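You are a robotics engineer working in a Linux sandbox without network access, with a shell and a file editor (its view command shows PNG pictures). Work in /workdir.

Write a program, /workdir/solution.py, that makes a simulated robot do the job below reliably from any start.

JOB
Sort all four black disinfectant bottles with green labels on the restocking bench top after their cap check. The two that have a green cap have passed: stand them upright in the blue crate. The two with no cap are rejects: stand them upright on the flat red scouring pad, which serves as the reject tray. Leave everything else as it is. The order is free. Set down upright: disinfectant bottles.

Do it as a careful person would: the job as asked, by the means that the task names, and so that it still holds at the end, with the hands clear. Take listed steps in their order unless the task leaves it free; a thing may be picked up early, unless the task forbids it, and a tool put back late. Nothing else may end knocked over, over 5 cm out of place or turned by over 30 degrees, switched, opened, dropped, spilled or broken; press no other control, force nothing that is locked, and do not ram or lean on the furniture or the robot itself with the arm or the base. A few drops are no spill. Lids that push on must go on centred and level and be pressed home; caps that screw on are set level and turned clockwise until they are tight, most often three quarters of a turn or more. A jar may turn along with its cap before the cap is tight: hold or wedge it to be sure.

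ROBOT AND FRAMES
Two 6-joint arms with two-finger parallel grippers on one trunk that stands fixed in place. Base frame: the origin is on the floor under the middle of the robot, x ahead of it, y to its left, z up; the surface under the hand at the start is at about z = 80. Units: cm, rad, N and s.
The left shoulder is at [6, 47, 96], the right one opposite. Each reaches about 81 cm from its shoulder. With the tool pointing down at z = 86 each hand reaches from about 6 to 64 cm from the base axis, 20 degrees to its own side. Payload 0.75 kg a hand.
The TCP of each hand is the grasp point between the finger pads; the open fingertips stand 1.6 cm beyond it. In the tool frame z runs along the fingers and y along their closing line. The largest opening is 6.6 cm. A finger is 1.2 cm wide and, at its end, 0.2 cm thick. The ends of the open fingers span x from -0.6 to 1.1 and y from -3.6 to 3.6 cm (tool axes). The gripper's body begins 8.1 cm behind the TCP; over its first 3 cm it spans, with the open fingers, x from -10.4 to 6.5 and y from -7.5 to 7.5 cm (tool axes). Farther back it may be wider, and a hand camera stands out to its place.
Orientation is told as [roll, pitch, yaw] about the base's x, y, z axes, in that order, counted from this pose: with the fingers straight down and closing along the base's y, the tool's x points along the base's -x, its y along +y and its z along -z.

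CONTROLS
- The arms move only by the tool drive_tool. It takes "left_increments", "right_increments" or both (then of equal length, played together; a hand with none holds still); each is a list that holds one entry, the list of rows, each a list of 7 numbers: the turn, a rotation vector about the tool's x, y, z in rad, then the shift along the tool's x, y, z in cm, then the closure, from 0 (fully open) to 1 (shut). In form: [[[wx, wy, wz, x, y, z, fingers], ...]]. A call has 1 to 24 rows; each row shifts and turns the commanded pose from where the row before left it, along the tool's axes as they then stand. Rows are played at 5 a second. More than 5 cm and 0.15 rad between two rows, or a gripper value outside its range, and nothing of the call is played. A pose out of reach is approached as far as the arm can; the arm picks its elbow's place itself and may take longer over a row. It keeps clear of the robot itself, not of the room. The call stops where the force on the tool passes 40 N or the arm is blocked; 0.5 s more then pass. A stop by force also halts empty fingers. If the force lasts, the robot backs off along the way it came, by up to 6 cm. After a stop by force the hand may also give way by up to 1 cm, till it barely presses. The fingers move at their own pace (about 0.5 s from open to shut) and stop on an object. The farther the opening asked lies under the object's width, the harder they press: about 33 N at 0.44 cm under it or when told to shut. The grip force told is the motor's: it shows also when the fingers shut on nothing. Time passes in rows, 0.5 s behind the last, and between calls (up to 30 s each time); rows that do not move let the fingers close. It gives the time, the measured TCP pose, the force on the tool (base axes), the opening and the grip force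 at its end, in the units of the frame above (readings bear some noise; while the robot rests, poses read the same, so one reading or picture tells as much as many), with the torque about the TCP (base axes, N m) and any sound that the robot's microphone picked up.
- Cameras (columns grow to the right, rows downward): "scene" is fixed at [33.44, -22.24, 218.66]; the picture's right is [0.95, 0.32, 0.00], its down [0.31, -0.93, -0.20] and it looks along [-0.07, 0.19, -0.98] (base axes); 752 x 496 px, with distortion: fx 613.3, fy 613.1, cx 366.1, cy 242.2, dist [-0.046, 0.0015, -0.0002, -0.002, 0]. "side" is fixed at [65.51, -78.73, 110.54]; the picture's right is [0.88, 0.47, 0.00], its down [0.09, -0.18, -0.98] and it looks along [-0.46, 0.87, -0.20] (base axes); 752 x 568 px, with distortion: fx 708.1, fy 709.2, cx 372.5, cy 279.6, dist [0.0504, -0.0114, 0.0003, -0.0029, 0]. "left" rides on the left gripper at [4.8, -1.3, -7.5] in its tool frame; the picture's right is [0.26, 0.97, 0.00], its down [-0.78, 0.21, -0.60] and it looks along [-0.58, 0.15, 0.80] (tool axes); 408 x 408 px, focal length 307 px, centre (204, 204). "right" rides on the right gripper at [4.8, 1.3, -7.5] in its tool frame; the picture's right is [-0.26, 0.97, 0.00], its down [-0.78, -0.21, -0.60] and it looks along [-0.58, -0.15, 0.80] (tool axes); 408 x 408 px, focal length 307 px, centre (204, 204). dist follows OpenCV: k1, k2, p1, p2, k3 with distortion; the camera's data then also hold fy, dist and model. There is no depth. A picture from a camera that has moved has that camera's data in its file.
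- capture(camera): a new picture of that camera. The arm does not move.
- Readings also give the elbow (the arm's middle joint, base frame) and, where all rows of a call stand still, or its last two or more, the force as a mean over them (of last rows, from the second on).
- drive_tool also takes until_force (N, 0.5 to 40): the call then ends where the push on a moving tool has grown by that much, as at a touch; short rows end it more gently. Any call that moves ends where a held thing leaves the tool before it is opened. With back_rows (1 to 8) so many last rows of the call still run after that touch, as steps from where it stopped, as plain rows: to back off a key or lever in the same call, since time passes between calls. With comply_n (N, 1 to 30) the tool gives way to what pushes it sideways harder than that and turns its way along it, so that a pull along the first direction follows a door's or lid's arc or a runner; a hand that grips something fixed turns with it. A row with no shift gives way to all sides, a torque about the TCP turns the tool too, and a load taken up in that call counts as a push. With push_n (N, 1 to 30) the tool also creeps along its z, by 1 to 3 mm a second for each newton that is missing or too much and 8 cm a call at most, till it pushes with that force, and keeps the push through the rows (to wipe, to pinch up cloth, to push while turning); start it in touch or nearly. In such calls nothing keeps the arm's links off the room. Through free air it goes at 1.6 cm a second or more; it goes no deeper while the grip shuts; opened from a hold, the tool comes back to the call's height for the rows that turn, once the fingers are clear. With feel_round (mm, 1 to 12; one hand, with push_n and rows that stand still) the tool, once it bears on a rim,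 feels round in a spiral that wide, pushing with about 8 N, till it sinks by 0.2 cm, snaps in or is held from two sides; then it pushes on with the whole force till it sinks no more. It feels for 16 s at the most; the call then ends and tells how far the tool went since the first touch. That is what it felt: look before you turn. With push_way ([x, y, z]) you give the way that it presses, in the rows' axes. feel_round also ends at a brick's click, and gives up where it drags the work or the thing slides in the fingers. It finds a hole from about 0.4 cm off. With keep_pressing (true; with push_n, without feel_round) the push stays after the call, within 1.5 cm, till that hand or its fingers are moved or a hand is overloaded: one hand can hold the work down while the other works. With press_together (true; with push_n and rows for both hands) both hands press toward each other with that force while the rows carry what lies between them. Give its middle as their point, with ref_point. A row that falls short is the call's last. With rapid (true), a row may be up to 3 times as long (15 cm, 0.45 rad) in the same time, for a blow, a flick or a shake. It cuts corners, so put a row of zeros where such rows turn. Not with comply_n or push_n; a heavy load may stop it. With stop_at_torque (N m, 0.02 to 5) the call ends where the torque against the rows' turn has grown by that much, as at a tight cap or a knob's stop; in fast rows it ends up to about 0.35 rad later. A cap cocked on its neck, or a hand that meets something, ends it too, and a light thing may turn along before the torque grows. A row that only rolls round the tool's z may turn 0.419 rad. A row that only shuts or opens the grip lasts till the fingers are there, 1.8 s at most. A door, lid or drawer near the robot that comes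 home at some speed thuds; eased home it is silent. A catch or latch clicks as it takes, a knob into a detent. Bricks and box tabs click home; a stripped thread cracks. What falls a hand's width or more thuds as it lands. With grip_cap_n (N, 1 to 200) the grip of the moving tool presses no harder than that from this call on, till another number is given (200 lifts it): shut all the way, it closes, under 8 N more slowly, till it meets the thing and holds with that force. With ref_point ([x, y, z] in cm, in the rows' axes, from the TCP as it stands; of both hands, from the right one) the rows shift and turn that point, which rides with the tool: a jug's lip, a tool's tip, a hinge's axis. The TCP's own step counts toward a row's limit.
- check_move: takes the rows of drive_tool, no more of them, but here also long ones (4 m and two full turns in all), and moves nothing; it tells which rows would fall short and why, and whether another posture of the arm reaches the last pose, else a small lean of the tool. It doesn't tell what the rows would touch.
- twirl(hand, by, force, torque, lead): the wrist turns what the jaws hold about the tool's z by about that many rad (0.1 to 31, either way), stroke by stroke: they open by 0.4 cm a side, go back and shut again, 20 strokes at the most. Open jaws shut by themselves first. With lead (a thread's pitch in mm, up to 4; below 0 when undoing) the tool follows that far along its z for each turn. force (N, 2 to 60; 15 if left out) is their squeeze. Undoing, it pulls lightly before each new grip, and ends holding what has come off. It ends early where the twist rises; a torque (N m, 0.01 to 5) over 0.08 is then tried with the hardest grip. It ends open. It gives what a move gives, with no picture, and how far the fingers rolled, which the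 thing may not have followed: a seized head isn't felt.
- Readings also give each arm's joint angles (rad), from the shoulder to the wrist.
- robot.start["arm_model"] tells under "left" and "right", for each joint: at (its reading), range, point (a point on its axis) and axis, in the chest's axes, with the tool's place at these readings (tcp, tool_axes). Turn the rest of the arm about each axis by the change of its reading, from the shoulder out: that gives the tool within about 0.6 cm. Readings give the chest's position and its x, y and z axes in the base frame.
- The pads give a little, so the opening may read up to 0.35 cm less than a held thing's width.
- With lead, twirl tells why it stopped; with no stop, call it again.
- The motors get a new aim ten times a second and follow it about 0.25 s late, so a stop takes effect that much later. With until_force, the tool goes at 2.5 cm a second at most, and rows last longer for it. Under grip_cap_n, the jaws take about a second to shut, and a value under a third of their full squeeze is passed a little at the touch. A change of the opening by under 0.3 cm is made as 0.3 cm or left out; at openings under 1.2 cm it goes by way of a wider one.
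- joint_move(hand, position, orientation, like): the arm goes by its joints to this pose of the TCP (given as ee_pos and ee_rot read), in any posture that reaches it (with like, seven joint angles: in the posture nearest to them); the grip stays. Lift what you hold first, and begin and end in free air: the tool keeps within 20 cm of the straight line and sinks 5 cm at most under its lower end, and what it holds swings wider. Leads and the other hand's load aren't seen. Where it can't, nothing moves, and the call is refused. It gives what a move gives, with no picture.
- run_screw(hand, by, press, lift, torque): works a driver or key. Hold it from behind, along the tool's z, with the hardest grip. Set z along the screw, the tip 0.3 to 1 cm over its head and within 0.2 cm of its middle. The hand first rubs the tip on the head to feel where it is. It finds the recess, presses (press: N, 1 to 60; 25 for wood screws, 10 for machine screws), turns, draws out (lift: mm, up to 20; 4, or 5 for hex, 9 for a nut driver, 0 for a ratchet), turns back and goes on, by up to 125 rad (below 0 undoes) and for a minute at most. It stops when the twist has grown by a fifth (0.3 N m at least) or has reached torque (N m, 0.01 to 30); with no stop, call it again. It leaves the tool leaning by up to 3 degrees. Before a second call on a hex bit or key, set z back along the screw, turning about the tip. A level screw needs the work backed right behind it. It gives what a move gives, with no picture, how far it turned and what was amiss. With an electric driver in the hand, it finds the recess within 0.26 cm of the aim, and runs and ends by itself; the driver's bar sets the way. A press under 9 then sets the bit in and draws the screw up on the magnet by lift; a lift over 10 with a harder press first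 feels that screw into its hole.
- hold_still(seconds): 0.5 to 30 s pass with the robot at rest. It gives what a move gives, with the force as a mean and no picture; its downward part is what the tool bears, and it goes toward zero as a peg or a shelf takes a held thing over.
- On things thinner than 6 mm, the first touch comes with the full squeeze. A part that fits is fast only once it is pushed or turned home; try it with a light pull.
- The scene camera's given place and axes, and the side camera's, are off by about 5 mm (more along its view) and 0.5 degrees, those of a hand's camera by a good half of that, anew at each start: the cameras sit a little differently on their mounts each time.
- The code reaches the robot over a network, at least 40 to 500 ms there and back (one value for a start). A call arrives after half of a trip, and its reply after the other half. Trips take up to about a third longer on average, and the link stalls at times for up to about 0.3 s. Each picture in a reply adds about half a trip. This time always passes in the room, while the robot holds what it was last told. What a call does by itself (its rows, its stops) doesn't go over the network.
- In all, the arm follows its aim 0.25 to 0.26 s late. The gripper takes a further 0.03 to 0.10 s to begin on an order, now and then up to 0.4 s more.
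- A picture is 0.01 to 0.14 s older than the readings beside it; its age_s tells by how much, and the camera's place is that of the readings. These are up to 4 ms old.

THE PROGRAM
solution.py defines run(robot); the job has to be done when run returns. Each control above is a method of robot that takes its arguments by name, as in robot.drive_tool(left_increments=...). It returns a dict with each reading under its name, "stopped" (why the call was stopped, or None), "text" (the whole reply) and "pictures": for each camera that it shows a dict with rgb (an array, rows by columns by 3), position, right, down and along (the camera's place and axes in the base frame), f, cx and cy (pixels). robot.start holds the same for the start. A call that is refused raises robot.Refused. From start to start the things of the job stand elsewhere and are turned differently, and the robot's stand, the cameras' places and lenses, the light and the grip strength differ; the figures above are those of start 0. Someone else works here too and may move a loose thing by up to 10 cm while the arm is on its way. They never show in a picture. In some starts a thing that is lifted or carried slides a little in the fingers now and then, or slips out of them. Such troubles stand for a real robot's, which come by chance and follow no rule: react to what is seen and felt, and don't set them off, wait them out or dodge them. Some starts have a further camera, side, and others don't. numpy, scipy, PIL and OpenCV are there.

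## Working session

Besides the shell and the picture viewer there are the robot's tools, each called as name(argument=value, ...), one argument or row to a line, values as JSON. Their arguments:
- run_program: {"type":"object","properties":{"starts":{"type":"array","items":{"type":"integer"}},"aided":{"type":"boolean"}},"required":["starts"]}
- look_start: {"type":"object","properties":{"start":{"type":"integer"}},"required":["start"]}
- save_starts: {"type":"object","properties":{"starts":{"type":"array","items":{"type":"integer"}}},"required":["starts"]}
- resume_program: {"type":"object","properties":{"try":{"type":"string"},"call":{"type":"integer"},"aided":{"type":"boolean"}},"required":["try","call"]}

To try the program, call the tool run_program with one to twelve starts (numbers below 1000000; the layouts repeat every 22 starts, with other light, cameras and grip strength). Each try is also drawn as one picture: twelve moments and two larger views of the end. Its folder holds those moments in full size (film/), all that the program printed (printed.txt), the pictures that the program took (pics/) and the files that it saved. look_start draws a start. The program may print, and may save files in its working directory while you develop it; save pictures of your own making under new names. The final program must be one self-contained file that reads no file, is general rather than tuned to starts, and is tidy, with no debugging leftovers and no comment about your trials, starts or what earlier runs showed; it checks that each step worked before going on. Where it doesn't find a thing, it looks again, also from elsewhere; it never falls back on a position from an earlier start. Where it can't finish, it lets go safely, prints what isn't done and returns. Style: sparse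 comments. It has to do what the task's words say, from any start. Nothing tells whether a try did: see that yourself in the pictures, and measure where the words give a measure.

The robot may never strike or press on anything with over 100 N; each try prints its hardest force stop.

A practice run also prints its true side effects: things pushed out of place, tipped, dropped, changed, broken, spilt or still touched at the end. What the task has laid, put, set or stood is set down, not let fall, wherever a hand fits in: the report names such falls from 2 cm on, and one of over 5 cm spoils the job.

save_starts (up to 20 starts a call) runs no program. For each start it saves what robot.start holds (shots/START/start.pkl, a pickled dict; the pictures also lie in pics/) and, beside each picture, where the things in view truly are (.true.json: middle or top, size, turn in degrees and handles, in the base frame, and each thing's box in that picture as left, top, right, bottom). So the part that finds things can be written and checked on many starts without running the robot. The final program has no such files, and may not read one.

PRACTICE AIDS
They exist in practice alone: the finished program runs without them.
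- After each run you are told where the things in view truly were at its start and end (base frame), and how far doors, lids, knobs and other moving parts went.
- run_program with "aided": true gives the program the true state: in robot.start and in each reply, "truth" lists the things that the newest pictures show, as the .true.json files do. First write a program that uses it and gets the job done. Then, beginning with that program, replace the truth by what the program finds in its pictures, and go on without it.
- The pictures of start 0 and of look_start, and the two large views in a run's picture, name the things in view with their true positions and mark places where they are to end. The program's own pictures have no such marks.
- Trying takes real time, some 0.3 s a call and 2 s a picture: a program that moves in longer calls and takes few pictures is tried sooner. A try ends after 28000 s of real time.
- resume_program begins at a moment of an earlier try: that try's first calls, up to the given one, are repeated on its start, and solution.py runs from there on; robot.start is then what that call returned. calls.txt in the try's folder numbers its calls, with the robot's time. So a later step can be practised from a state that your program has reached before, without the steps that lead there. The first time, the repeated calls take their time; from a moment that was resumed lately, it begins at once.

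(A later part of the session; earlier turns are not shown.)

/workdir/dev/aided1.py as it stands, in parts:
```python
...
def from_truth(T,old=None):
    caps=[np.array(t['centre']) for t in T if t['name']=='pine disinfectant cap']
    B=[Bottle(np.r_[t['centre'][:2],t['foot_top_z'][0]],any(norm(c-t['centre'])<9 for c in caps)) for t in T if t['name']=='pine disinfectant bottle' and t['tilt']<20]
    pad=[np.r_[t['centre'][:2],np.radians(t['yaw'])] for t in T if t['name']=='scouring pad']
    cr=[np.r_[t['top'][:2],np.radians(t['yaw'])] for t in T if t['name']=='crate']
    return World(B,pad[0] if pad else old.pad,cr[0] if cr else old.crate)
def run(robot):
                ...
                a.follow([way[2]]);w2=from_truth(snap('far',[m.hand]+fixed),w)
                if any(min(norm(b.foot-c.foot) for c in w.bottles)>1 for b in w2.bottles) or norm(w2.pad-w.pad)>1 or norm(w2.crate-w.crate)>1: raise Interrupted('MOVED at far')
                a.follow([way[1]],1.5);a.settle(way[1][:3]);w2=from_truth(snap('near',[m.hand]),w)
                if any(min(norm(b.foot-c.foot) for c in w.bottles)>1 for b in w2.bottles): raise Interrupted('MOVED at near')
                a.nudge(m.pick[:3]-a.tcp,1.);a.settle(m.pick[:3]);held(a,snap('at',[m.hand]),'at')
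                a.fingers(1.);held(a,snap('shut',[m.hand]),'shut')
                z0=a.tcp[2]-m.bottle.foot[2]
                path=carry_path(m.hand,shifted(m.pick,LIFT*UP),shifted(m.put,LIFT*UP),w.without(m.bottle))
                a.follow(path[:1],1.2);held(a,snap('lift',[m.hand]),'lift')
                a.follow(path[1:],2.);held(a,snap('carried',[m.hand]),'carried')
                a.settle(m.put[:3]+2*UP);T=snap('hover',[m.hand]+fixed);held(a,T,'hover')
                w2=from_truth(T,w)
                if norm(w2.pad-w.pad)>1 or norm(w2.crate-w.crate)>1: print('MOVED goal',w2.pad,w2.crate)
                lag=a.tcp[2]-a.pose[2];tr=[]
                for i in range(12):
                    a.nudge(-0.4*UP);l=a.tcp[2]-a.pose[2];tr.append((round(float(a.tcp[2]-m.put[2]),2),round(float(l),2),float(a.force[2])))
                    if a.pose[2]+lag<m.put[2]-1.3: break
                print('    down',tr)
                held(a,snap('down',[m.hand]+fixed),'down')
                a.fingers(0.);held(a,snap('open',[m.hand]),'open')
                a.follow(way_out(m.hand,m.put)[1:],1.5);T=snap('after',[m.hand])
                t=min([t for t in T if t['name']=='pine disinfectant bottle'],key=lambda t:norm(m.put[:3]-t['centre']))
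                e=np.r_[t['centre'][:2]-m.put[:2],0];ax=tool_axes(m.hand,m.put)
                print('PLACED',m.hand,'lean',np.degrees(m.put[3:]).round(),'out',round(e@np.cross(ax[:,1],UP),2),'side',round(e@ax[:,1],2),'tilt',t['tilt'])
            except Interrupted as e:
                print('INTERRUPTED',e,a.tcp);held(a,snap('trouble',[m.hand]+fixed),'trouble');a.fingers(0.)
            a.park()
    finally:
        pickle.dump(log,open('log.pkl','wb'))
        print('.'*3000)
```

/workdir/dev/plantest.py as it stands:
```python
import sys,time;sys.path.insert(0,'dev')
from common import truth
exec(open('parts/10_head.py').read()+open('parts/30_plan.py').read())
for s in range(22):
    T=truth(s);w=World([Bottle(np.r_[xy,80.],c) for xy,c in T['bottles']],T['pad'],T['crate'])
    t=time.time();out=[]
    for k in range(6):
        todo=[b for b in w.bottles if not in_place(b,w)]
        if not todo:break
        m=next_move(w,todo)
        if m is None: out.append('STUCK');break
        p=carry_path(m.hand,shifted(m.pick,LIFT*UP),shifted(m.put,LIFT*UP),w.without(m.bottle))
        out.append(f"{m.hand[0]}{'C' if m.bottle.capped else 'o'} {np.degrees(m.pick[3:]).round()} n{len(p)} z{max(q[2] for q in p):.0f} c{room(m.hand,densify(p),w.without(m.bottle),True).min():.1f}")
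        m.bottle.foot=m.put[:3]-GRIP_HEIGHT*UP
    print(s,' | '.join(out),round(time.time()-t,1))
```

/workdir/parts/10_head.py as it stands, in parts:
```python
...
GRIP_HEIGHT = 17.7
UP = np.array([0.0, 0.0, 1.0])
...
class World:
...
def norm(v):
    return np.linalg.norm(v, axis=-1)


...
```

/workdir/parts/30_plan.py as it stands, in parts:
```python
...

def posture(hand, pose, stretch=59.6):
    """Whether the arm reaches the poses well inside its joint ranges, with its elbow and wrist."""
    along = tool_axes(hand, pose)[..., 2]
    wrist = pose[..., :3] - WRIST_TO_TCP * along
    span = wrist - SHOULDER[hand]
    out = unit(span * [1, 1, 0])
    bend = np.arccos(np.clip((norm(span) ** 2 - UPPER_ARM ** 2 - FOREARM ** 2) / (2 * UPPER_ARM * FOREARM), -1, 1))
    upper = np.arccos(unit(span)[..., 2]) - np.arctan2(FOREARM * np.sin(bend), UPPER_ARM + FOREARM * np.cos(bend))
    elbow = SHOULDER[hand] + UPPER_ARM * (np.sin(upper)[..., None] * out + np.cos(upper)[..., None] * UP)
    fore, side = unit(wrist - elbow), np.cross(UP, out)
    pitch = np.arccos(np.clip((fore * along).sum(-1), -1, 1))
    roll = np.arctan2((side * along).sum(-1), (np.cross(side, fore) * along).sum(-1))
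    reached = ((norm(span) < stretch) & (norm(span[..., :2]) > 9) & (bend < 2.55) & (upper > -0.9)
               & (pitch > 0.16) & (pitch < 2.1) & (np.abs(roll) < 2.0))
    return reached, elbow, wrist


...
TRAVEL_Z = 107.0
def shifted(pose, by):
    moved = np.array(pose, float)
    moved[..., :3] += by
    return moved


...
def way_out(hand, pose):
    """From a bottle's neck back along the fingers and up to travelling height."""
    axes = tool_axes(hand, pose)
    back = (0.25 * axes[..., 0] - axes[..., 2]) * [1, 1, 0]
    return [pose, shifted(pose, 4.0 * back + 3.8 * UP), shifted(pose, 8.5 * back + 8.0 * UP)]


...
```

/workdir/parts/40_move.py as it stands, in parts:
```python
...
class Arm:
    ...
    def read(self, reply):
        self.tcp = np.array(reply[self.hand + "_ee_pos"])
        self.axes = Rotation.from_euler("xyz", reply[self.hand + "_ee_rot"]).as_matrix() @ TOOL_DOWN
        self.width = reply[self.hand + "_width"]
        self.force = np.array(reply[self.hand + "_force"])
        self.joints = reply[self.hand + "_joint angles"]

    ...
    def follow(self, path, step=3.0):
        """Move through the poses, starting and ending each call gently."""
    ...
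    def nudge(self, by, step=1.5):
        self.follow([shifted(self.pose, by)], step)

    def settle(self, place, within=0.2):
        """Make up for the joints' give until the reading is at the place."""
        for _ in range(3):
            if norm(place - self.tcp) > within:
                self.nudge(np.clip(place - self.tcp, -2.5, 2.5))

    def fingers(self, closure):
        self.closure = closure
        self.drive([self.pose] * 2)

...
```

run_program(
  starts=[0,3,13,18],
  aided=true,
)

```text
start 0: the program crashed; ended at 117 s after 94 calls; force stops 1, the hardest at 40 N; side effects: none; picture: runs/004_start0/film.png
truly, at the start (base frame, cm): pine disinfectant bottle middle [27.2, 32.2, 89.3], turned 85.0 degrees; crate top [48.5, 18.4, 81.2], turned 90.0 degrees; pine disinfectant bottle middle [29.9, 2.4, 89.3], turned -165.0 degrees; pine disinfectant bottle middle [29.6, -6.7, 89.3], turned -13.0 degrees; scouring pad middle [45.7, -10.4, 80.5], turned -49.0 degrees; pine disinfectant bottle middle [32.3, -29.0, 89.3], turned -145.0 degrees; pine disinfectant cap middle [29.9, 2.4, 97.9], turned -165.0 degrees; pine disinfectant cap middle [27.2, 32.2, 97.9], turned 85.0 degrees; plastic crate middle [48.5, 18.4, 86.0], turned 90.0 degrees; measuring jug middle [69.8, 4.9, 87.2], turned 90.0 degrees; kitchen scale tare button middle [69.7, -22.5, 81.9], slid to -0.0 (shut 0.0, open 0.2)
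truly, at the end (base frame, cm): pine disinfectant bottle middle [27.2, 32.2, 89.3], turned 85.0 degrees; crate top [48.5, 18.4, 81.2], turned 90.0 degrees; pine disinfectant bottle middle [48.9, -12.6, 90.0], turned 170.0 degrees; pine disinfectant bottle middle [43.0, -6.3, 90.0], turned 0.0 degrees; scouring pad middle [45.8, -10.4, 80.3], turned -49.0 degrees; pine disinfectant bottle middle [32.3, -29.0, 89.3], turned -145.0 degrees; pine disinfectant cap middle [48.9, -12.6, 98.6], turned 170.0 degrees; bathroom cleaner cap middle [55.0, -60.0, 104.0], turned -95.0 degrees; plastic crate middle [48.5, 18.4, 86.0], turned 90.0 degrees; measuring jug middle [69.8, 4.9, 87.2], turned 90.0 degrees; kitchen scale tare button middle [69.7, -22.5, 81.9], slid to -0.0 (shut 0.0, open 0.2); bathroom cleaner bottle middle [55.0, -60.0, 92.1], turned -95.0 degrees; pine disinfectant cap middle [27.2, 32.2, 97.9], turned 85.0 degrees; kitchen scale middle [78.3, -17.0, 80.9], turned -90.0 degrees
truly, parts that move: kitchen scale tare button slides from 0 (shut) to 2 (open) mm: -0 at the start, -0 to -0 on the way, -0 at the end; print key slides from 0 (shut) to 4 (open) mm: -0 at the start, -0 to -0 on the way, -0 at the end
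                                                                                                                                                                                                                                                                                                                                                                                                                                                                                                                                                                                                                                                                                                                                                                                                                                                                                                                                                                                                                                                                                                                                                                                                                                                                                                                                                                                                                                                                                                                                                                                                                                                                           
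Traceback (most recent call last):
  File "solution.py", line 422, in run
    a.park()
    ~~~~~~^^
  File "solution.py", line 352, in park
    self.follow([shifted(self.pose, max(TRAVEL_Z - self.pose[2], 0) * UP), self.home])
    ~~~~~~~~~~~^^^^^^^^^^^^^^^^^^^^^^^^^^^^^^^^^^^^^^^^^^^^^^^^^^^^^^^^^^^^^^^^^^^^^^^
  File "solution.py", line 336, in follow
    self.drive(np.stack([np.interp(at, done, column) for column in path.T], -1))
    ~~~~~~~~~~^^^^^^^^^^^^^^^^^^^^^^^^^^^^^^^^^^^^^^^^^^^^^^^^^^^^^^^^^^^^^^^^^^
  File "solution.py", line 322, in drive
    raise Interrupted(trouble)
<run_path>.Interrupted: left hand out of reach, approached as far as the arm can

start 3: the program ran to its end; ended at 180 s after 158 calls; force stops 0; side effects: none; picture: runs/004_start3/film.png
truly, at the start (base frame, cm): pine disinfectant bottle middle [30.6, 27.3, 89.3], turned 108.0 degrees; crate top [54.4, 27.0, 81.2], turned 82.0 degrees; pine disinfectant bottle middle [27.8, 16.3, 89.3], turned 13.0 degrees; pine disinfectant bottle middle [33.9, 0.3, 89.3], turned -94.0 degrees; scouring pad middle [63.4, -7.3, 80.5], turned -169.0 degrees; pine disinfectant bottle middle [31.6, -24.9, 89.3], turned -100.0 degrees; pine disinfectant cap middle [30.6, 27.3, 97.9], turned 108.0 degrees; pine disinfectant cap middle [27.8, 16.3, 97.9], turned 13.0 degrees; plastic crate middle [54.4, 27.0, 86.0], turned 82.0 degrees
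truly, at the end (base frame, cm): pine disinfectant bottle middle [55.5, 32.8, 90.5], turned 130.0 degrees; crate top [54.4, 27.0, 81.2], turned 82.0 degrees; pine disinfectant bottle middle [54.6, 20.7, 90.5], turned 39.0 degrees; pine disinfectant bottle middle [67.5, -6.8, 90.0], turned -115.0 degrees; scouring pad middle [63.5, -7.3, 80.4], turned -169.0 degrees; pine disinfectant bottle middle [60.2, -8.6, 90.1], turned -108.0 degrees; bathroom cleaner cap middle [55.0, -60.0, 104.0], turned -95.0 degrees; pine disinfectant cap middle [55.5, 32.8, 99.1], turned 130.0 degrees; bathroom cleaner bottle middle [55.0, -60.0, 92.1], turned -95.0 degrees; pine disinfectant cap middle [54.6, 20.7, 99.1], turned 39.0 degrees; toilet cleaner cap middle [56.4, -72.2, 101.1], turned -85.0 degrees; plastic crate middle [54.4, 27.0, 86.0], turned 82.0 degrees
truly, parts that move: kitchen scale tare button slides from 0 (shut) to 2 (open) mm: -0 at the start, -0 to -0 on the way, -0 at the end; floor soap pump slides from 0 (shut) to 30 (open) mm: -0 at the start, -0 to -0 on the way, -0 at the end; print key slides from 0 (shut) to 4 (open) mm: -0 at the start, -0 to -0 on the way, -0 at the end

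start 13: the program ran to its end; ended at 149 s after 123 calls; force stops 0; side effects: none; picture: runs/004_start13/film.png
truly, at the start (base frame, cm): pine disinfectant bottle middle [33.7, 17.0, 89.3], turned -166.0 degrees; crate top [60.5, 27.7, 81.2], turned 85.0 degrees; pine disinfectant bottle middle [30.7, 4.3, 89.3], turned -86.0 degrees; pine disinfectant bottle middle [44.1, 3.1, 89.3], turned -114.0 degrees; scouring pad middle [65.1, -5.1, 80.5], turned -54.0 degrees; pine disinfectant bottle middle [41.0, -14.8, 89.3], turned -129.0 degrees; pine disinfectant cap middle [33.7, 17.0, 97.9], turned -166.0 degrees; pine disinfectant cap middle [30.7, 4.3, 97.9], turned -86.0 degrees; plastic crate middle [60.5, 27.7, 86.0], turned 85.0 degrees
truly, at the end (base frame, cm): pine disinfectant bottle middle [61.0, 33.6, 90.5], turned -134.0 degrees; crate top [60.5, 27.7, 81.2], turned 85.0 degrees; pine disinfectant bottle middle [30.7, 4.3, 89.3], turned -86.0 degrees; pine disinfectant bottle middle [67.0, -8.5, 90.1], turned -134.0 degrees; scouring pad middle [65.1, -5.1, 80.4], turned -54.0 degrees; pine disinfectant bottle middle [62.7, -3.2, 90.1], turned -110.0 degrees; bathroom cleaner cap middle [60.0, -65.0, 104.0], turned -95.0 degrees; pine disinfectant cap middle [61.0, 33.6, 99.1], turned -134.0 degrees
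truly, parts that move: kitchen scale tare button slides from 0 (shut) to 2 (open) mm: -0 at the start, -0 to -0 on the way, -0 at the end; floor soap pump slides from 0 (shut) to 30 (open) mm: -0 at the start, -0 to -0 on the way, -0 at the end; print key slides from 0 (shut) to 4 (open) mm: -0 at the start, -0 to -0 on the way, -0 at the end; clear key slides from 0 (shut) to 4 (open) mm: -0 at the start, -0 to -0 on the way, -0 at the end

start 18: the program crashed; ended at 164 s after 148 calls; force stops 1, the hardest at 40 N; side effects: none; picture: runs/004_start18/film.png
truly, at the start (base frame, cm): pine disinfectant bottle middle [32.8, 6.4, 89.3], turned 119.0 degrees; crate top [63.4, 24.8, 81.2], turned 21.0 degrees; pine disinfectant bottle middle [35.7, -12.1, 89.3], turned -70.0 degrees; pine disinfectant bottle middle [49.0, -17.2, 89.3], turned -88.0 degrees; scouring pad middle [69.0, -25.7, 80.5], turned -11.0 degrees; pine disinfectant bottle middle [40.2, -32.9, 89.3], turned 122.0 degrees; pine disinfectant cap middle [32.8, 6.4, 97.9], turned 119.0 degrees; pine disinfectant cap middle [35.7, -12.1, 97.9], turned -70.0 degrees
truly, at the end (base frame, cm): pine disinfectant bottle middle [58.1, 23.1, 90.5], turned 150.0 degrees; crate top [63.4, 24.8, 81.2], turned 21.0 degrees; pine disinfectant bottle middle [35.9, -9.7, 89.3], turned -69.0 degrees; pine disinfectant bottle middle [72.3, -27.2, 90.0], turned -111.0 degrees; scouring pad middle [69.0, -25.7, 80.4], turned -11.0 degrees; pine disinfectant bottle middle [65.9, -24.3, 90.0], turned 123.0 degrees; pine disinfectant cap middle [35.9, -9.7, 98.0], turned -69.0 degrees; bathroom cleaner cap middle [60.0, -65.0, 104.0], turned -95.0 degrees; pine disinfectant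 cap middle [58.1, 23.1, 99.1], turned 150.0 degrees
truly, parts that move: kitchen scale tare button slides from 0 (shut) to 2 (open) mm: -0 at the start, -0 to -0 on the way, -0 at the end; print key slides from 0 (shut) to 4 (open) mm: -0 at the start, -0 to -0 on the way, -0 at the end; clear key slides from 0 (shut) to 4 (open) mm: -0 at the start, -0 to -0 on the way, -0 at the end; checker power switch turns from 8 (shut) to -8 (open) degrees: -8 at the start, -8 to -8 on the way, -8 at the end; floor soap pump slides from 0 (shut) to 30 (open) mm: -0 at the start, -0 to -0 on the way, -0 at the end; label printer lid turns from 0 (shut) to 105 (open) degrees: -0 at the start, -0 to -0 on the way, -0 at the end; checker wall switch turns from 8 (shut) to -8 (open) degrees: -8 at the start, -8 to -8 on the way, -8 at the end
                                                                                                                                                                                                                                                                                                                                                                                                                                                                                                                                                                                                                                                                                                                                                                                                                                                                                                                                                                                                                                                                                                                                                                                                                                                                                                                                                                                                                                                                                                                                                                                                                    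                                                       
Traceback (most recent call last):
  File "solution.py", line 422, in run
    a.park()
    ~~~~~~^^
  File "solution.py", line 352, in park
    self.follow([shifted(self.pose, max(TRAVEL_Z - self.pose[2], 0) * UP), self.home])
    ~~~~~~~~~~~^^^^^^^^^^^^^^^^^^^^^^^^^^^^^^^^^^^^^^^^^^^^^^^^^^^^^^^^^^^^^^^^^^^^^^^
  File "solution.py", line 336, in follow
    self.drive(np.stack([np.interp(at, done, column) for column in path.T], -1))
    ~~~~~~~~~~^^^^^^^^^^^^^^^^^^^^^^^^^^^^^^^^^^^^^^^^^^^^^^^^^^^^^^^^^^^^^^^^^^
  File "solution.py", line 322, in drive
    raise Interrupted(trouble)
<run_path>.Interrupted: left hand out of reach, approached as far as the arm can
```

```bash
cd /workdir; for s in 0 18; do echo == $s; grep -v '^ *$' runs/004_start$s/printed.txt | grep -v '^  File\|^    [a-z~].*[(^]\|^    at\|^    open' | cut -c1-220; done; grep -h 'down \[' runs/004_start{3,18}/printed.txt; grep -h 'PLACED\|INTER\|world\|STUCK' runs/004_start{3,13}/printed.txt | cut -c1-220
```

```text
== 0
park err [ 0.03  0.08 -0.04]
park err [ 0.09 -0.02 -0.13]
world [([27.2, 32.2, 80.0], True), ([29.9, 2.4, 80.0], False), ([29.6, -6.7, 80.0], False), ([32.3, -29.0, 80.0], False)] [ 45.7  -10.4   -0.86] [48.5  18.4   1.57]
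move right [29.9   2.4  97.7   0.    0.26] [ 48.81 -12.6   98.6    0.     0.26]
    shut cmd [29.9  2.5 98.4] err [-0.09 -0.27 -0.72] F [ -7.2 -15.1  -0.5] w 3.39 bottle-tcp [-0.2  0.2 -8.4] tilt 1 foot 80.0
    lift cmd [ 29.9   2.4 102.2] err [-0.08 -0.15 -1.43] F [ -8.6 -18.8 -10.9] w 3.39 bottle-tcp [-0.1  0.1 -8.4] tilt 1 foot 83.1
    carried cmd [ 48.8 -12.6 103.1] err [-0.36 -0.13 -1.26] F [-15.6 -12.2  -9.1] w 3.39 bottle-tcp [-0.2  0.  -8.3] tilt 1 foot 84.1
    hover cmd [ 48.9 -12.6 101.8] err [-0.11 -0.08 -1.77] F [-6.3 -5.1 -6. ] w 3.39 bottle-tcp [-0.1  0.1 -8.3] tilt 1 foot 82.3
    down cmd [ 48.9 -12.6  99. ] err [ 0.08  0.01 -0.69] F [13.8 10.7 12.5] w 3.36 bottle-tcp [-0.1  0.1 -8.3] tilt 1 foot 80.7
PLACED right lean [ 0. 15.] out 0.07 side -0.06 tilt 0
world [([27.2, 32.2, 80.0], True), ([48.9, -12.6, 80.8], True), ([29.6, -6.7, 80.0], False), ([32.3, -29.0, 80.0], False)] [ 45.8  -10.4   -0.86] [48.5  18.4   1.57]
move left [29.6  -6.7  97.7   0.    0.61] [44.05 -7.02 98.6   0.    0.61]
    shut cmd [29.8 -7.  98.7] err [ 0.01  0.09 -0.8 ] F [ 2.5 -3.   4. ] w 2.64 bottle-tcp [-0.3  0.2 -8.6] tilt 1 foot 80.0
    lift cmd [ 29.6  -6.7 102.2] err [-0.05  0.33 -3.22] F [ -4.5   9.9 -11.8] w 2.41 bottle-tcp [-0.4  0.5 -8.7] tilt 1 foot 80.9
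INTERRUPTED stopped in row 7 (left hand): the held thing left the tool; the commanded pose is now the measured one [ 37.29  -6.91 101.75]
    trouble cmd [ 37.3  -6.9 101.8] err [0. 0. 0.] F [-0.1  1.3 -1. ] w 0.0 bottle-tcp [ -5.7   0.  -12.5] tilt 0 foot 80.0
world [([27.2, 32.2, 80.0], True), ([48.9, -12.6, 80.8], True), ([31.6, -6.9, 80.0], False), ([32.3, -29.0, 80.0], False)] [ 45.8  -10.4   -0.86] [48.5  18.4   1.57]
move left [31.6  -6.9  97.7   0.    0.61] [44.05 -7.02 98.6   0.    0.61]
    shut cmd [31.9 -7.1 98.6] err [-0.04  0.11 -0.65] F [0.4 1.  4.5] w 2.67 bottle-tcp [-0.3  0.1 -8.7] tilt 0 foot 80.0
    lift cmd [ 31.6  -6.9 102.2] err [-0.06  0.35 -2.9 ] F [ -5.6  13.  -12.3] w 2.67 bottle-tcp [-0.4  0.2 -8.6] tilt 1 foot 81.3
INTERRUPTED stopped in row 11 (left hand): the force on the tool passed its limit at 40 N (the readings are from after the stop); the commanded pose is now the measured one [ 43.84  -6.83 101.07]
    trouble cmd [ 43.8  -6.8 101.1] err [0. 0. 0.] F [-10.8  15.8  -7.2] w 2.67 bottle-tcp [-0.5  0.3 -9.4] tilt 1 foot 82.3
Traceback (most recent call last):
<run_path>.Interrupted: left hand out of reach, approached as far as the arm can
== 18
park err [ 0.02  0.06 -0.32]
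park err [ 0.08 -0.03 -0.08]
world [([32.8, 6.4, 80.0], True), ([35.7, -12.1, 80.0], True), ([49.0, -17.2, 80.0], False), ([40.2, -32.9, 80.0], False)] [ 69.   -25.7   -0.19] [63.4  24.8   0.37]
move right [ 49.   -17.2   97.7    0.     0.79] [ 72.46 -27.29  98.6    0.     0.79]
    shut cmd [ 49.4 -17.1  98.5] err [-0.16 -0.1  -0.66] F [-5.5 -4.2  1.5] w 2.62 bottle-tcp [-0.5  0.  -8.5] tilt 0 foot 80.0
    lift cmd [ 49.  -17.2 102.2] err [-0.21 -0.11 -3.38] F [  1.6   1.5 -13.3] w 2.42 bottle-tcp [-0.5 -0.1 -8.7] tilt 1 foot 80.7
    carried cmd [ 72.5 -27.3 103.1] err [-0.26  0.24 -2.12] F [-32.   -8.5 -12.5] w 2.42 bottle-tcp [-0.3  0.2 -8.7] tilt 2 foot 82.8
    hover cmd [ 72.7 -27.5 102.7] err [-0.24  0.19 -2.05] F [-24.8  -6.7  -7.7] w 2.42 bottle-tcp [-0.4  0.1 -8.7] tilt 2 foot 82.5
    down cmd [ 72.7 -27.5  99.1] err [ 0.12  0.13 -0.62] F [25.8  8.1 10.9] w 2.42 bottle-tcp [-0.6  0.1 -8.6] tilt 0 foot 80.5
PLACED right lean [ 0. 45.] out -0.16 side 0.04 tilt 0
world [([32.8, 6.4, 80.0], True), ([35.7, -12.1, 80.0], True), ([72.3, -27.3, 80.8], False), ([40.2, -32.9, 80.0], False)] [ 68.9  -25.7   -0.19] [63.4  24.8   0.37]
move right [ 40.2  -32.9   97.7    0.     0.52] [ 65.44 -24.11  98.6    0.     0.52]
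    shut cmd [ 40.4 -33.   97.8] err [-0.15  0.07 -0.04] F [-3.  -0.7  3. ] w 3.12 bottle-tcp [ 0.   0.  -8.4] tilt 0 foot 80.0
    lift cmd [ 40.2 -32.9 102.2] err [-0.33 -0.11 -2.05] F [  2.1  -0.6 -13.5] w 2.73 bottle-tcp [ 0.  -0.1 -8.8] tilt 1 foot 82.0
    carried cmd [ 65.4 -24.1 103.1] err [-0.42  0.2  -1.77] F [-29.5 -11.6 -13.4] w 2.71 bottle-tcp [ 0.1  0.  -8.8] tilt 1 foot 83.2
    hover cmd [ 65.9 -24.3 102.4] err [-0.46  0.14 -1.84] F [-24.8  -9.8  -9.2] w 2.71 bottle-tcp [ 0.1 -0.  -8.8] tilt 1 foot 82.4
    down cmd [ 65.9 -24.3  98.8] err [ 0.15  0.18 -0.14] F [20.1  8.  15.4] w 2.71 bottle-tcp [-0.   0.  -8.8] tilt 1 foot 80.5
PLACED right lean [ 0. 30.] out 0.36 side -0.34 tilt 0
world [([32.8, 6.4, 80.0], True), ([35.7, -12.1, 80.0], True), ([72.3, -27.2, 80.7], False), ([65.9, -24.3, 80.7], False)] [ 69.   -25.7   -0.19] [63.4  24.8   0.37]
move left [32.8   6.4  97.7   0.    0.26] [58.27 22.83 98.9   0.    0.26]
    shut cmd [32.9  6.  98.4] err [-0.07  0.34 -0.64] F [-4.6  7.6  0.7] w 3.43 bottle-tcp [-0.2 -0.1 -8.5] tilt 1 foot 80.0
    lift cmd [ 32.8   6.4 102.2] err [-0.16  0.22 -2.46] F [ -4.8   6.3 -12.3] w 3.43 bottle-tcp [-0.3  0.1 -8.3] tilt 2 foot 81.9
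    carried cmd [ 58.3  22.8 103.4] err [-0.1  -0.06 -0.81] F [ 1.  -0.6  2.5] w 3.43 bottle-tcp [-0.1  0.  -8.4] tilt 1 foot 84.9
    hover cmd [ 58.4  22.8 103.1] err [-0.16  0.14 -1.3 ] F [-30.7  14.1 -15. ] w 3.43 bottle-tcp [-0.2 -0.  -8.3] tilt 1 foot 84.1
    down cmd [58.4 22.8 98.7] err [0.24 0.   0.16] F [21.  -9.4 18.4] w 3.43 bottle-tcp [-0.4  0.1 -8.3] tilt 2 foot 81.2
PLACED left lean [ 0. 15.] out -0.26 side 0.18 tilt 0
world [([58.1, 23.1, 81.2], True), ([35.7, -12.1, 80.0], True), ([72.3, -27.2, 80.7], False), ([65.9, -24.3, 80.7], False)] [ 69.   -25.7   -0.19] [63.4  24.8   0.37]
move left [ 35.7  -12.1   97.7    0.     0.61] [68.53 26.77 98.9   0.    0.61]
    shut cmd [ 35.6 -12.4  98.7] err [ 0.17  0.31 -1.04] F [-13.7  27.7  -0.8] w 3.41 bottle-tcp [-0.1 -0.2 -8.3] tilt 0 foot 80.0
    lift cmd [ 35.7 -12.1 102.2] err [-0.09  0.14 -1.82] F [-16.4  32.  -13.7] w 3.41 bottle-tcp [-0.2 -0.1 -8.3] tilt 0 foot 82.7
INTERRUPTED stopped in row 5 (left hand): the force on the tool passed its limit at 40 N (the readings are from after the stop); the commanded pose is now the measured one [ 36.56 -10.4   97.86]
    trouble cmd [ 36.6 -10.4  97.9] err [0. 0. 0.] F [-9.3 17.7 -6.8] w 3.41 bottle-tcp [-0.5  0.2 -8.3] tilt 3 foot 80.1
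Traceback (most recent call last):
<run_path>.Interrupted: left hand out of reach, approached as far as the arm can
    down [(1.95, -1.9, 2.5), (1.19, -2.26, 1.9), (0.61, -2.44, 1.6), (0.03, -2.62, 1.8), (0.02, -2.23, 2.4), (-0.07, -1.92, 6.1), (-0.29, -1.74, 6.2), (-0.32, -1.37, 7.0), (-0.34, -0.99, 8.3)]
    down [(1.77, -1.72, 2.8), (1.17, -1.92, 2.9), (0.26, -2.43, 2.2), (0.05, -2.24, 9.6), (0.03, -1.86, 6.4), (-0.0, -1.49, 10.9), (-0.04, -1.13, 12.0), (-0.05, -0.74, 13.5), (-0.08, -0.37, 14.4)]
    down [(1.5, -0.86, 2.8), (1.11, -0.85, 2.6), (0.85, -0.71, 2.0), (0.3, -0.86, 1.6), (-0.06, -0.82, 2.5), (-0.17, -0.53, 8.2), (-0.19, -0.15, 14.5), (-0.18, 0.26, 13.0), (-0.2, 0.64, 19.7)]
    down [(1.4, -1.05, 2.4), (0.93, -1.12, 2.0), (0.51, -1.14, 1.6), (0.22, -1.03, 2.0), (-0.14, -0.99, 6.5), (-0.17, -0.62, 12.9), (-0.18, -0.23, 14.8), (-0.19, 0.16, 16.5), (-0.22, 0.53, 17.2)]
    down [(1.87, -1.85, 2.7), (1.14, -2.18, 3.6), (0.56, -2.36, 2.5), (0.27, -2.25, 5.5), (0.09, -2.03, 7.0), (-0.04, -1.76, 7.7), (-0.07, -1.39, 9.7), (-0.09, -1.01, 10.3), (-0.1, -0.62, 10.9)]
    down [(1.73, -1.64, 3.6), (1.0, -1.97, 2.6), (0.71, -1.86, 2.9), (0.31, -1.86, 7.1), (0.12, -1.65, 10.2), (0.09, -1.28, 12.3), (0.07, -0.9, 12.0), (0.06, -0.51, 13.7), (0.03, -0.14, 15.4)]
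    down [(2.87, -0.95, 3.8), (2.31, -1.11, 3.9), (1.6, -1.42, 4.1), (0.59, -2.03, 4.2), (0.2, -2.02, 3.8), (-0.02, -1.84, 10.3), (-0.02, -1.44, 12.7), (-0.02, -1.04, 13.8), (-0.03, -0.65, 14.6), (-0.04, -0.26, 16.5), (-0.02, 0.16, 18.4)]
world [([30.6, 27.3, 80.0], True), ([27.8, 16.3, 80.0], True), ([33.9, 0.3, 80.0], False), ([31.6, -24.9, 80.0], False)] [63.4  -7.3  -2.95] [54.4  27.    1.43]
PLACED right lean [-20.  60.] out 0.34 side 0.62 tilt 0
world [([30.6, 27.3, 80.0], True), ([27.8, 16.3, 80.0], True), ([67.4, -6.8, 80.8], False), ([31.6, -24.9, 80.0], False)] [63.4  -7.4  -2.95] [54.4  27.    1.43]
PLACED right lean [ 0. 35.] out 0.44 side 0.17 tilt 0
world [([30.6, 27.3, 80.0], True), ([27.8, 16.3, 80.0], True), ([67.5, -6.8, 80.7], False), ([60.2, -8.6, 80.8], False)] [63.5  -7.3  -2.95] [54.4  27.    1.43]
PLACED left lean [ 0. 15.] out 0.22 side 0.43 tilt 0
world [([55.5, 32.8, 81.2], True), ([27.8, 16.3, 80.0], True), ([67.5, -6.8, 80.7], False), ([60.2, -8.6, 80.8], False)] [63.5  -7.3  -2.95] [54.4  27.    1.43]
PLACED left lean [ 0. 15.] out 1.25 side -0.3 tilt 0
world [([55.5, 32.8, 81.2], True), ([54.6, 20.7, 81.2], True), ([67.5, -6.8, 80.7], False), ([60.2, -8.6, 80.8], False)] [63.5  -7.3  -2.95] [54.4  27.    1.43]
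world [([33.7, 17.0, 80.0], True), ([30.7, 4.3, 80.0], False), ([44.1, 3.1, 80.0], False), ([41.0, -14.8, 80.0], False)] [65.1  -5.1  -0.94] [60.5  27.7   1.48]
PLACED right lean [ 0. 55.] out 0.45 side -0.14 tilt 0
world [([33.7, 17.0, 80.0], True), ([30.7, 4.3, 80.0], False), ([67.0, -8.5, 80.7], False), ([41.0, -14.8, 80.0], False)] [65.1  -5.1  -0.94] [60.5  27.7   1.48]
PLACED left lean [-20.  70.] out 0.74 side 0.17 tilt 0
world [([33.7, 17.0, 80.0], True), ([30.7, 4.3, 80.0], True), ([67.0, -8.5, 80.8], False), ([62.7, -3.2, 80.8], False)] [65.1  -5.1  -0.94] [60.5  27.7   1.48]
PLACED left lean [ 0. 15.] out -0.08 side 0.41 tilt 0
world [([61.0, 33.6, 81.2], True), ([30.7, 4.3, 80.0], False), ([67.0, -8.5, 80.8], False), ([62.7, -3.2, 80.8], False)] [65.1  -5.1  -0.94] [60.5  27.7   1.48]
STUCK
```

```bash
cd /workdir; python3 - <<'E'
s=open('parts/30_plan.py').read()
s=s.replace("stretch=59.6","stretch=58.0")
s=s.replace('''    reached = ((norm(span) < stretch) & (norm(span[..., :2]) > 9) & (bend < 2.55) & (upper > -0.9)
               & (pitch > 0.16) & (pitch < 2.1) & (np.abs(roll) < 2.0))
''','''    steady = (np.abs(pose[..., 3]) < 1e-3) | ((pitch > 0.2) & (np.abs(roll) < 2.0))
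    reached = ((norm(span) < stretch) & (norm(span[..., :2]) > 9) & (bend < 2.55) & (upper > -0.9)
               & (pitch < 2.1) & steady)
''')
open('parts/30_plan.py','w').write(s)
s=open('parts/40_move.py').read()
s=s.replace('''        self.follow([shifted(self.pose, max(TRAVEL_Z - self.pose[2], 0) * UP), self.home])
''','''        self.follow([shifted(self.pose, max(TRAVEL_Z - self.pose[2], 0) * UP), self.home])
''')
open('parts/40_move.py','w').write(s)
s=open('dev/aided1.py').read()
s=s.replace("""    return World(B,pad""","""    if old is not None:
        from scipy.optimize import linear_sum_assignment as lsa
        i,j=lsa(np.minimum(np.array([[norm(b.foot-c.foot) for c in old.bottles] for b in B]).reshape(len(B),len(old.bottles)),1e3)**.3)
        for a,b in zip(i,j): B[a].capped=old.bottles[b].capped
        B+=[c for k,c in enumerate(old.bottles) if k not in j]
    return World(B,pad""")
s=s.replace("a.follow(path[:1],1.2);held","path=[shifted(p,1.0*UP) for p in path];a.follow(path[:1],1.2);held")
s=s.replace("a.settle(m.put[:3]+2*UP)","a.nudge(m.put[:3]+3*UP-a.tcp)")
s=s.replace("for i in range(12):","for i in range(18):").replace("if a.pose[2]+lag<m.put[2]-1.3: break","if i>2 and tr[-3][0]-tr[-1][0]<.2: break")
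s=s.replace("'trouble');a.fingers(0.)","'trouble');a.fingers(0.);a.follow(way_out(m.hand,a.pose)[1:])")
s=s.replace("e@ax[:,1],2),'tilt',t['tilt'])","e@ax[:,1],2),'tilt',t['tilt']);m.bottle.foot=m.put[:3]-GRIP_HEIGHT*UP")
open('dev/aided1.py','w').write(s)
E
python3 dev/plantest.py | grep -n 'STUCK\|[5-8][05]\.\]'; cat parts/10_head.py parts/30_plan.py parts/40_move.py dev/aided1.py > solution.py; sed -i "s/print('.'\*3000)/print(' '*3000)/" solution.py
```

```text
4:3 ro [ 0. 65.] n2 z103 c9.3 | ro [ 0. 40.] n2 z103 c1.4 | lC [ 0. 15.] n4 z118 c3.3 | lC [ 0. 15.] n4 z118 c3.3 2.9
13:12 ro [ 0. 55.] n2 z103 c5.5 | ro [ 0. 40.] n2 z103 c1.4 | lC [ 0. 15.] n5 z118 c0.9 | lC [ 0. 30.] n6 z118 c1.3 2.5
14:13 ro [ 0. 65.] n2 z103 c10.3 | ro [ 0. 60.] n2 z103 c1.4 | lC [ 0. 20.] n4 z118 c2.7 | lC [ 0. 15.] n6 z114 c1.0 2.7
19:18 ro [ 0. 50.] n2 z103 c7.0 | ro [ 0. 35.] n2 z103 c1.4 | lC [ 0. 40.] n3 z118 c2.8 | lC [ 0. 15.] n4 z114 c1.5 3.1
21:20 ro [ 0. 55.] n5 z122 c3.5 | ro [ 0. 40.] n2 z103 c1.2 | lC [ 0. 15.] n6 z118 c3.1 | lC [ 0. 40.] n4 z118 c3.2 2.6
```

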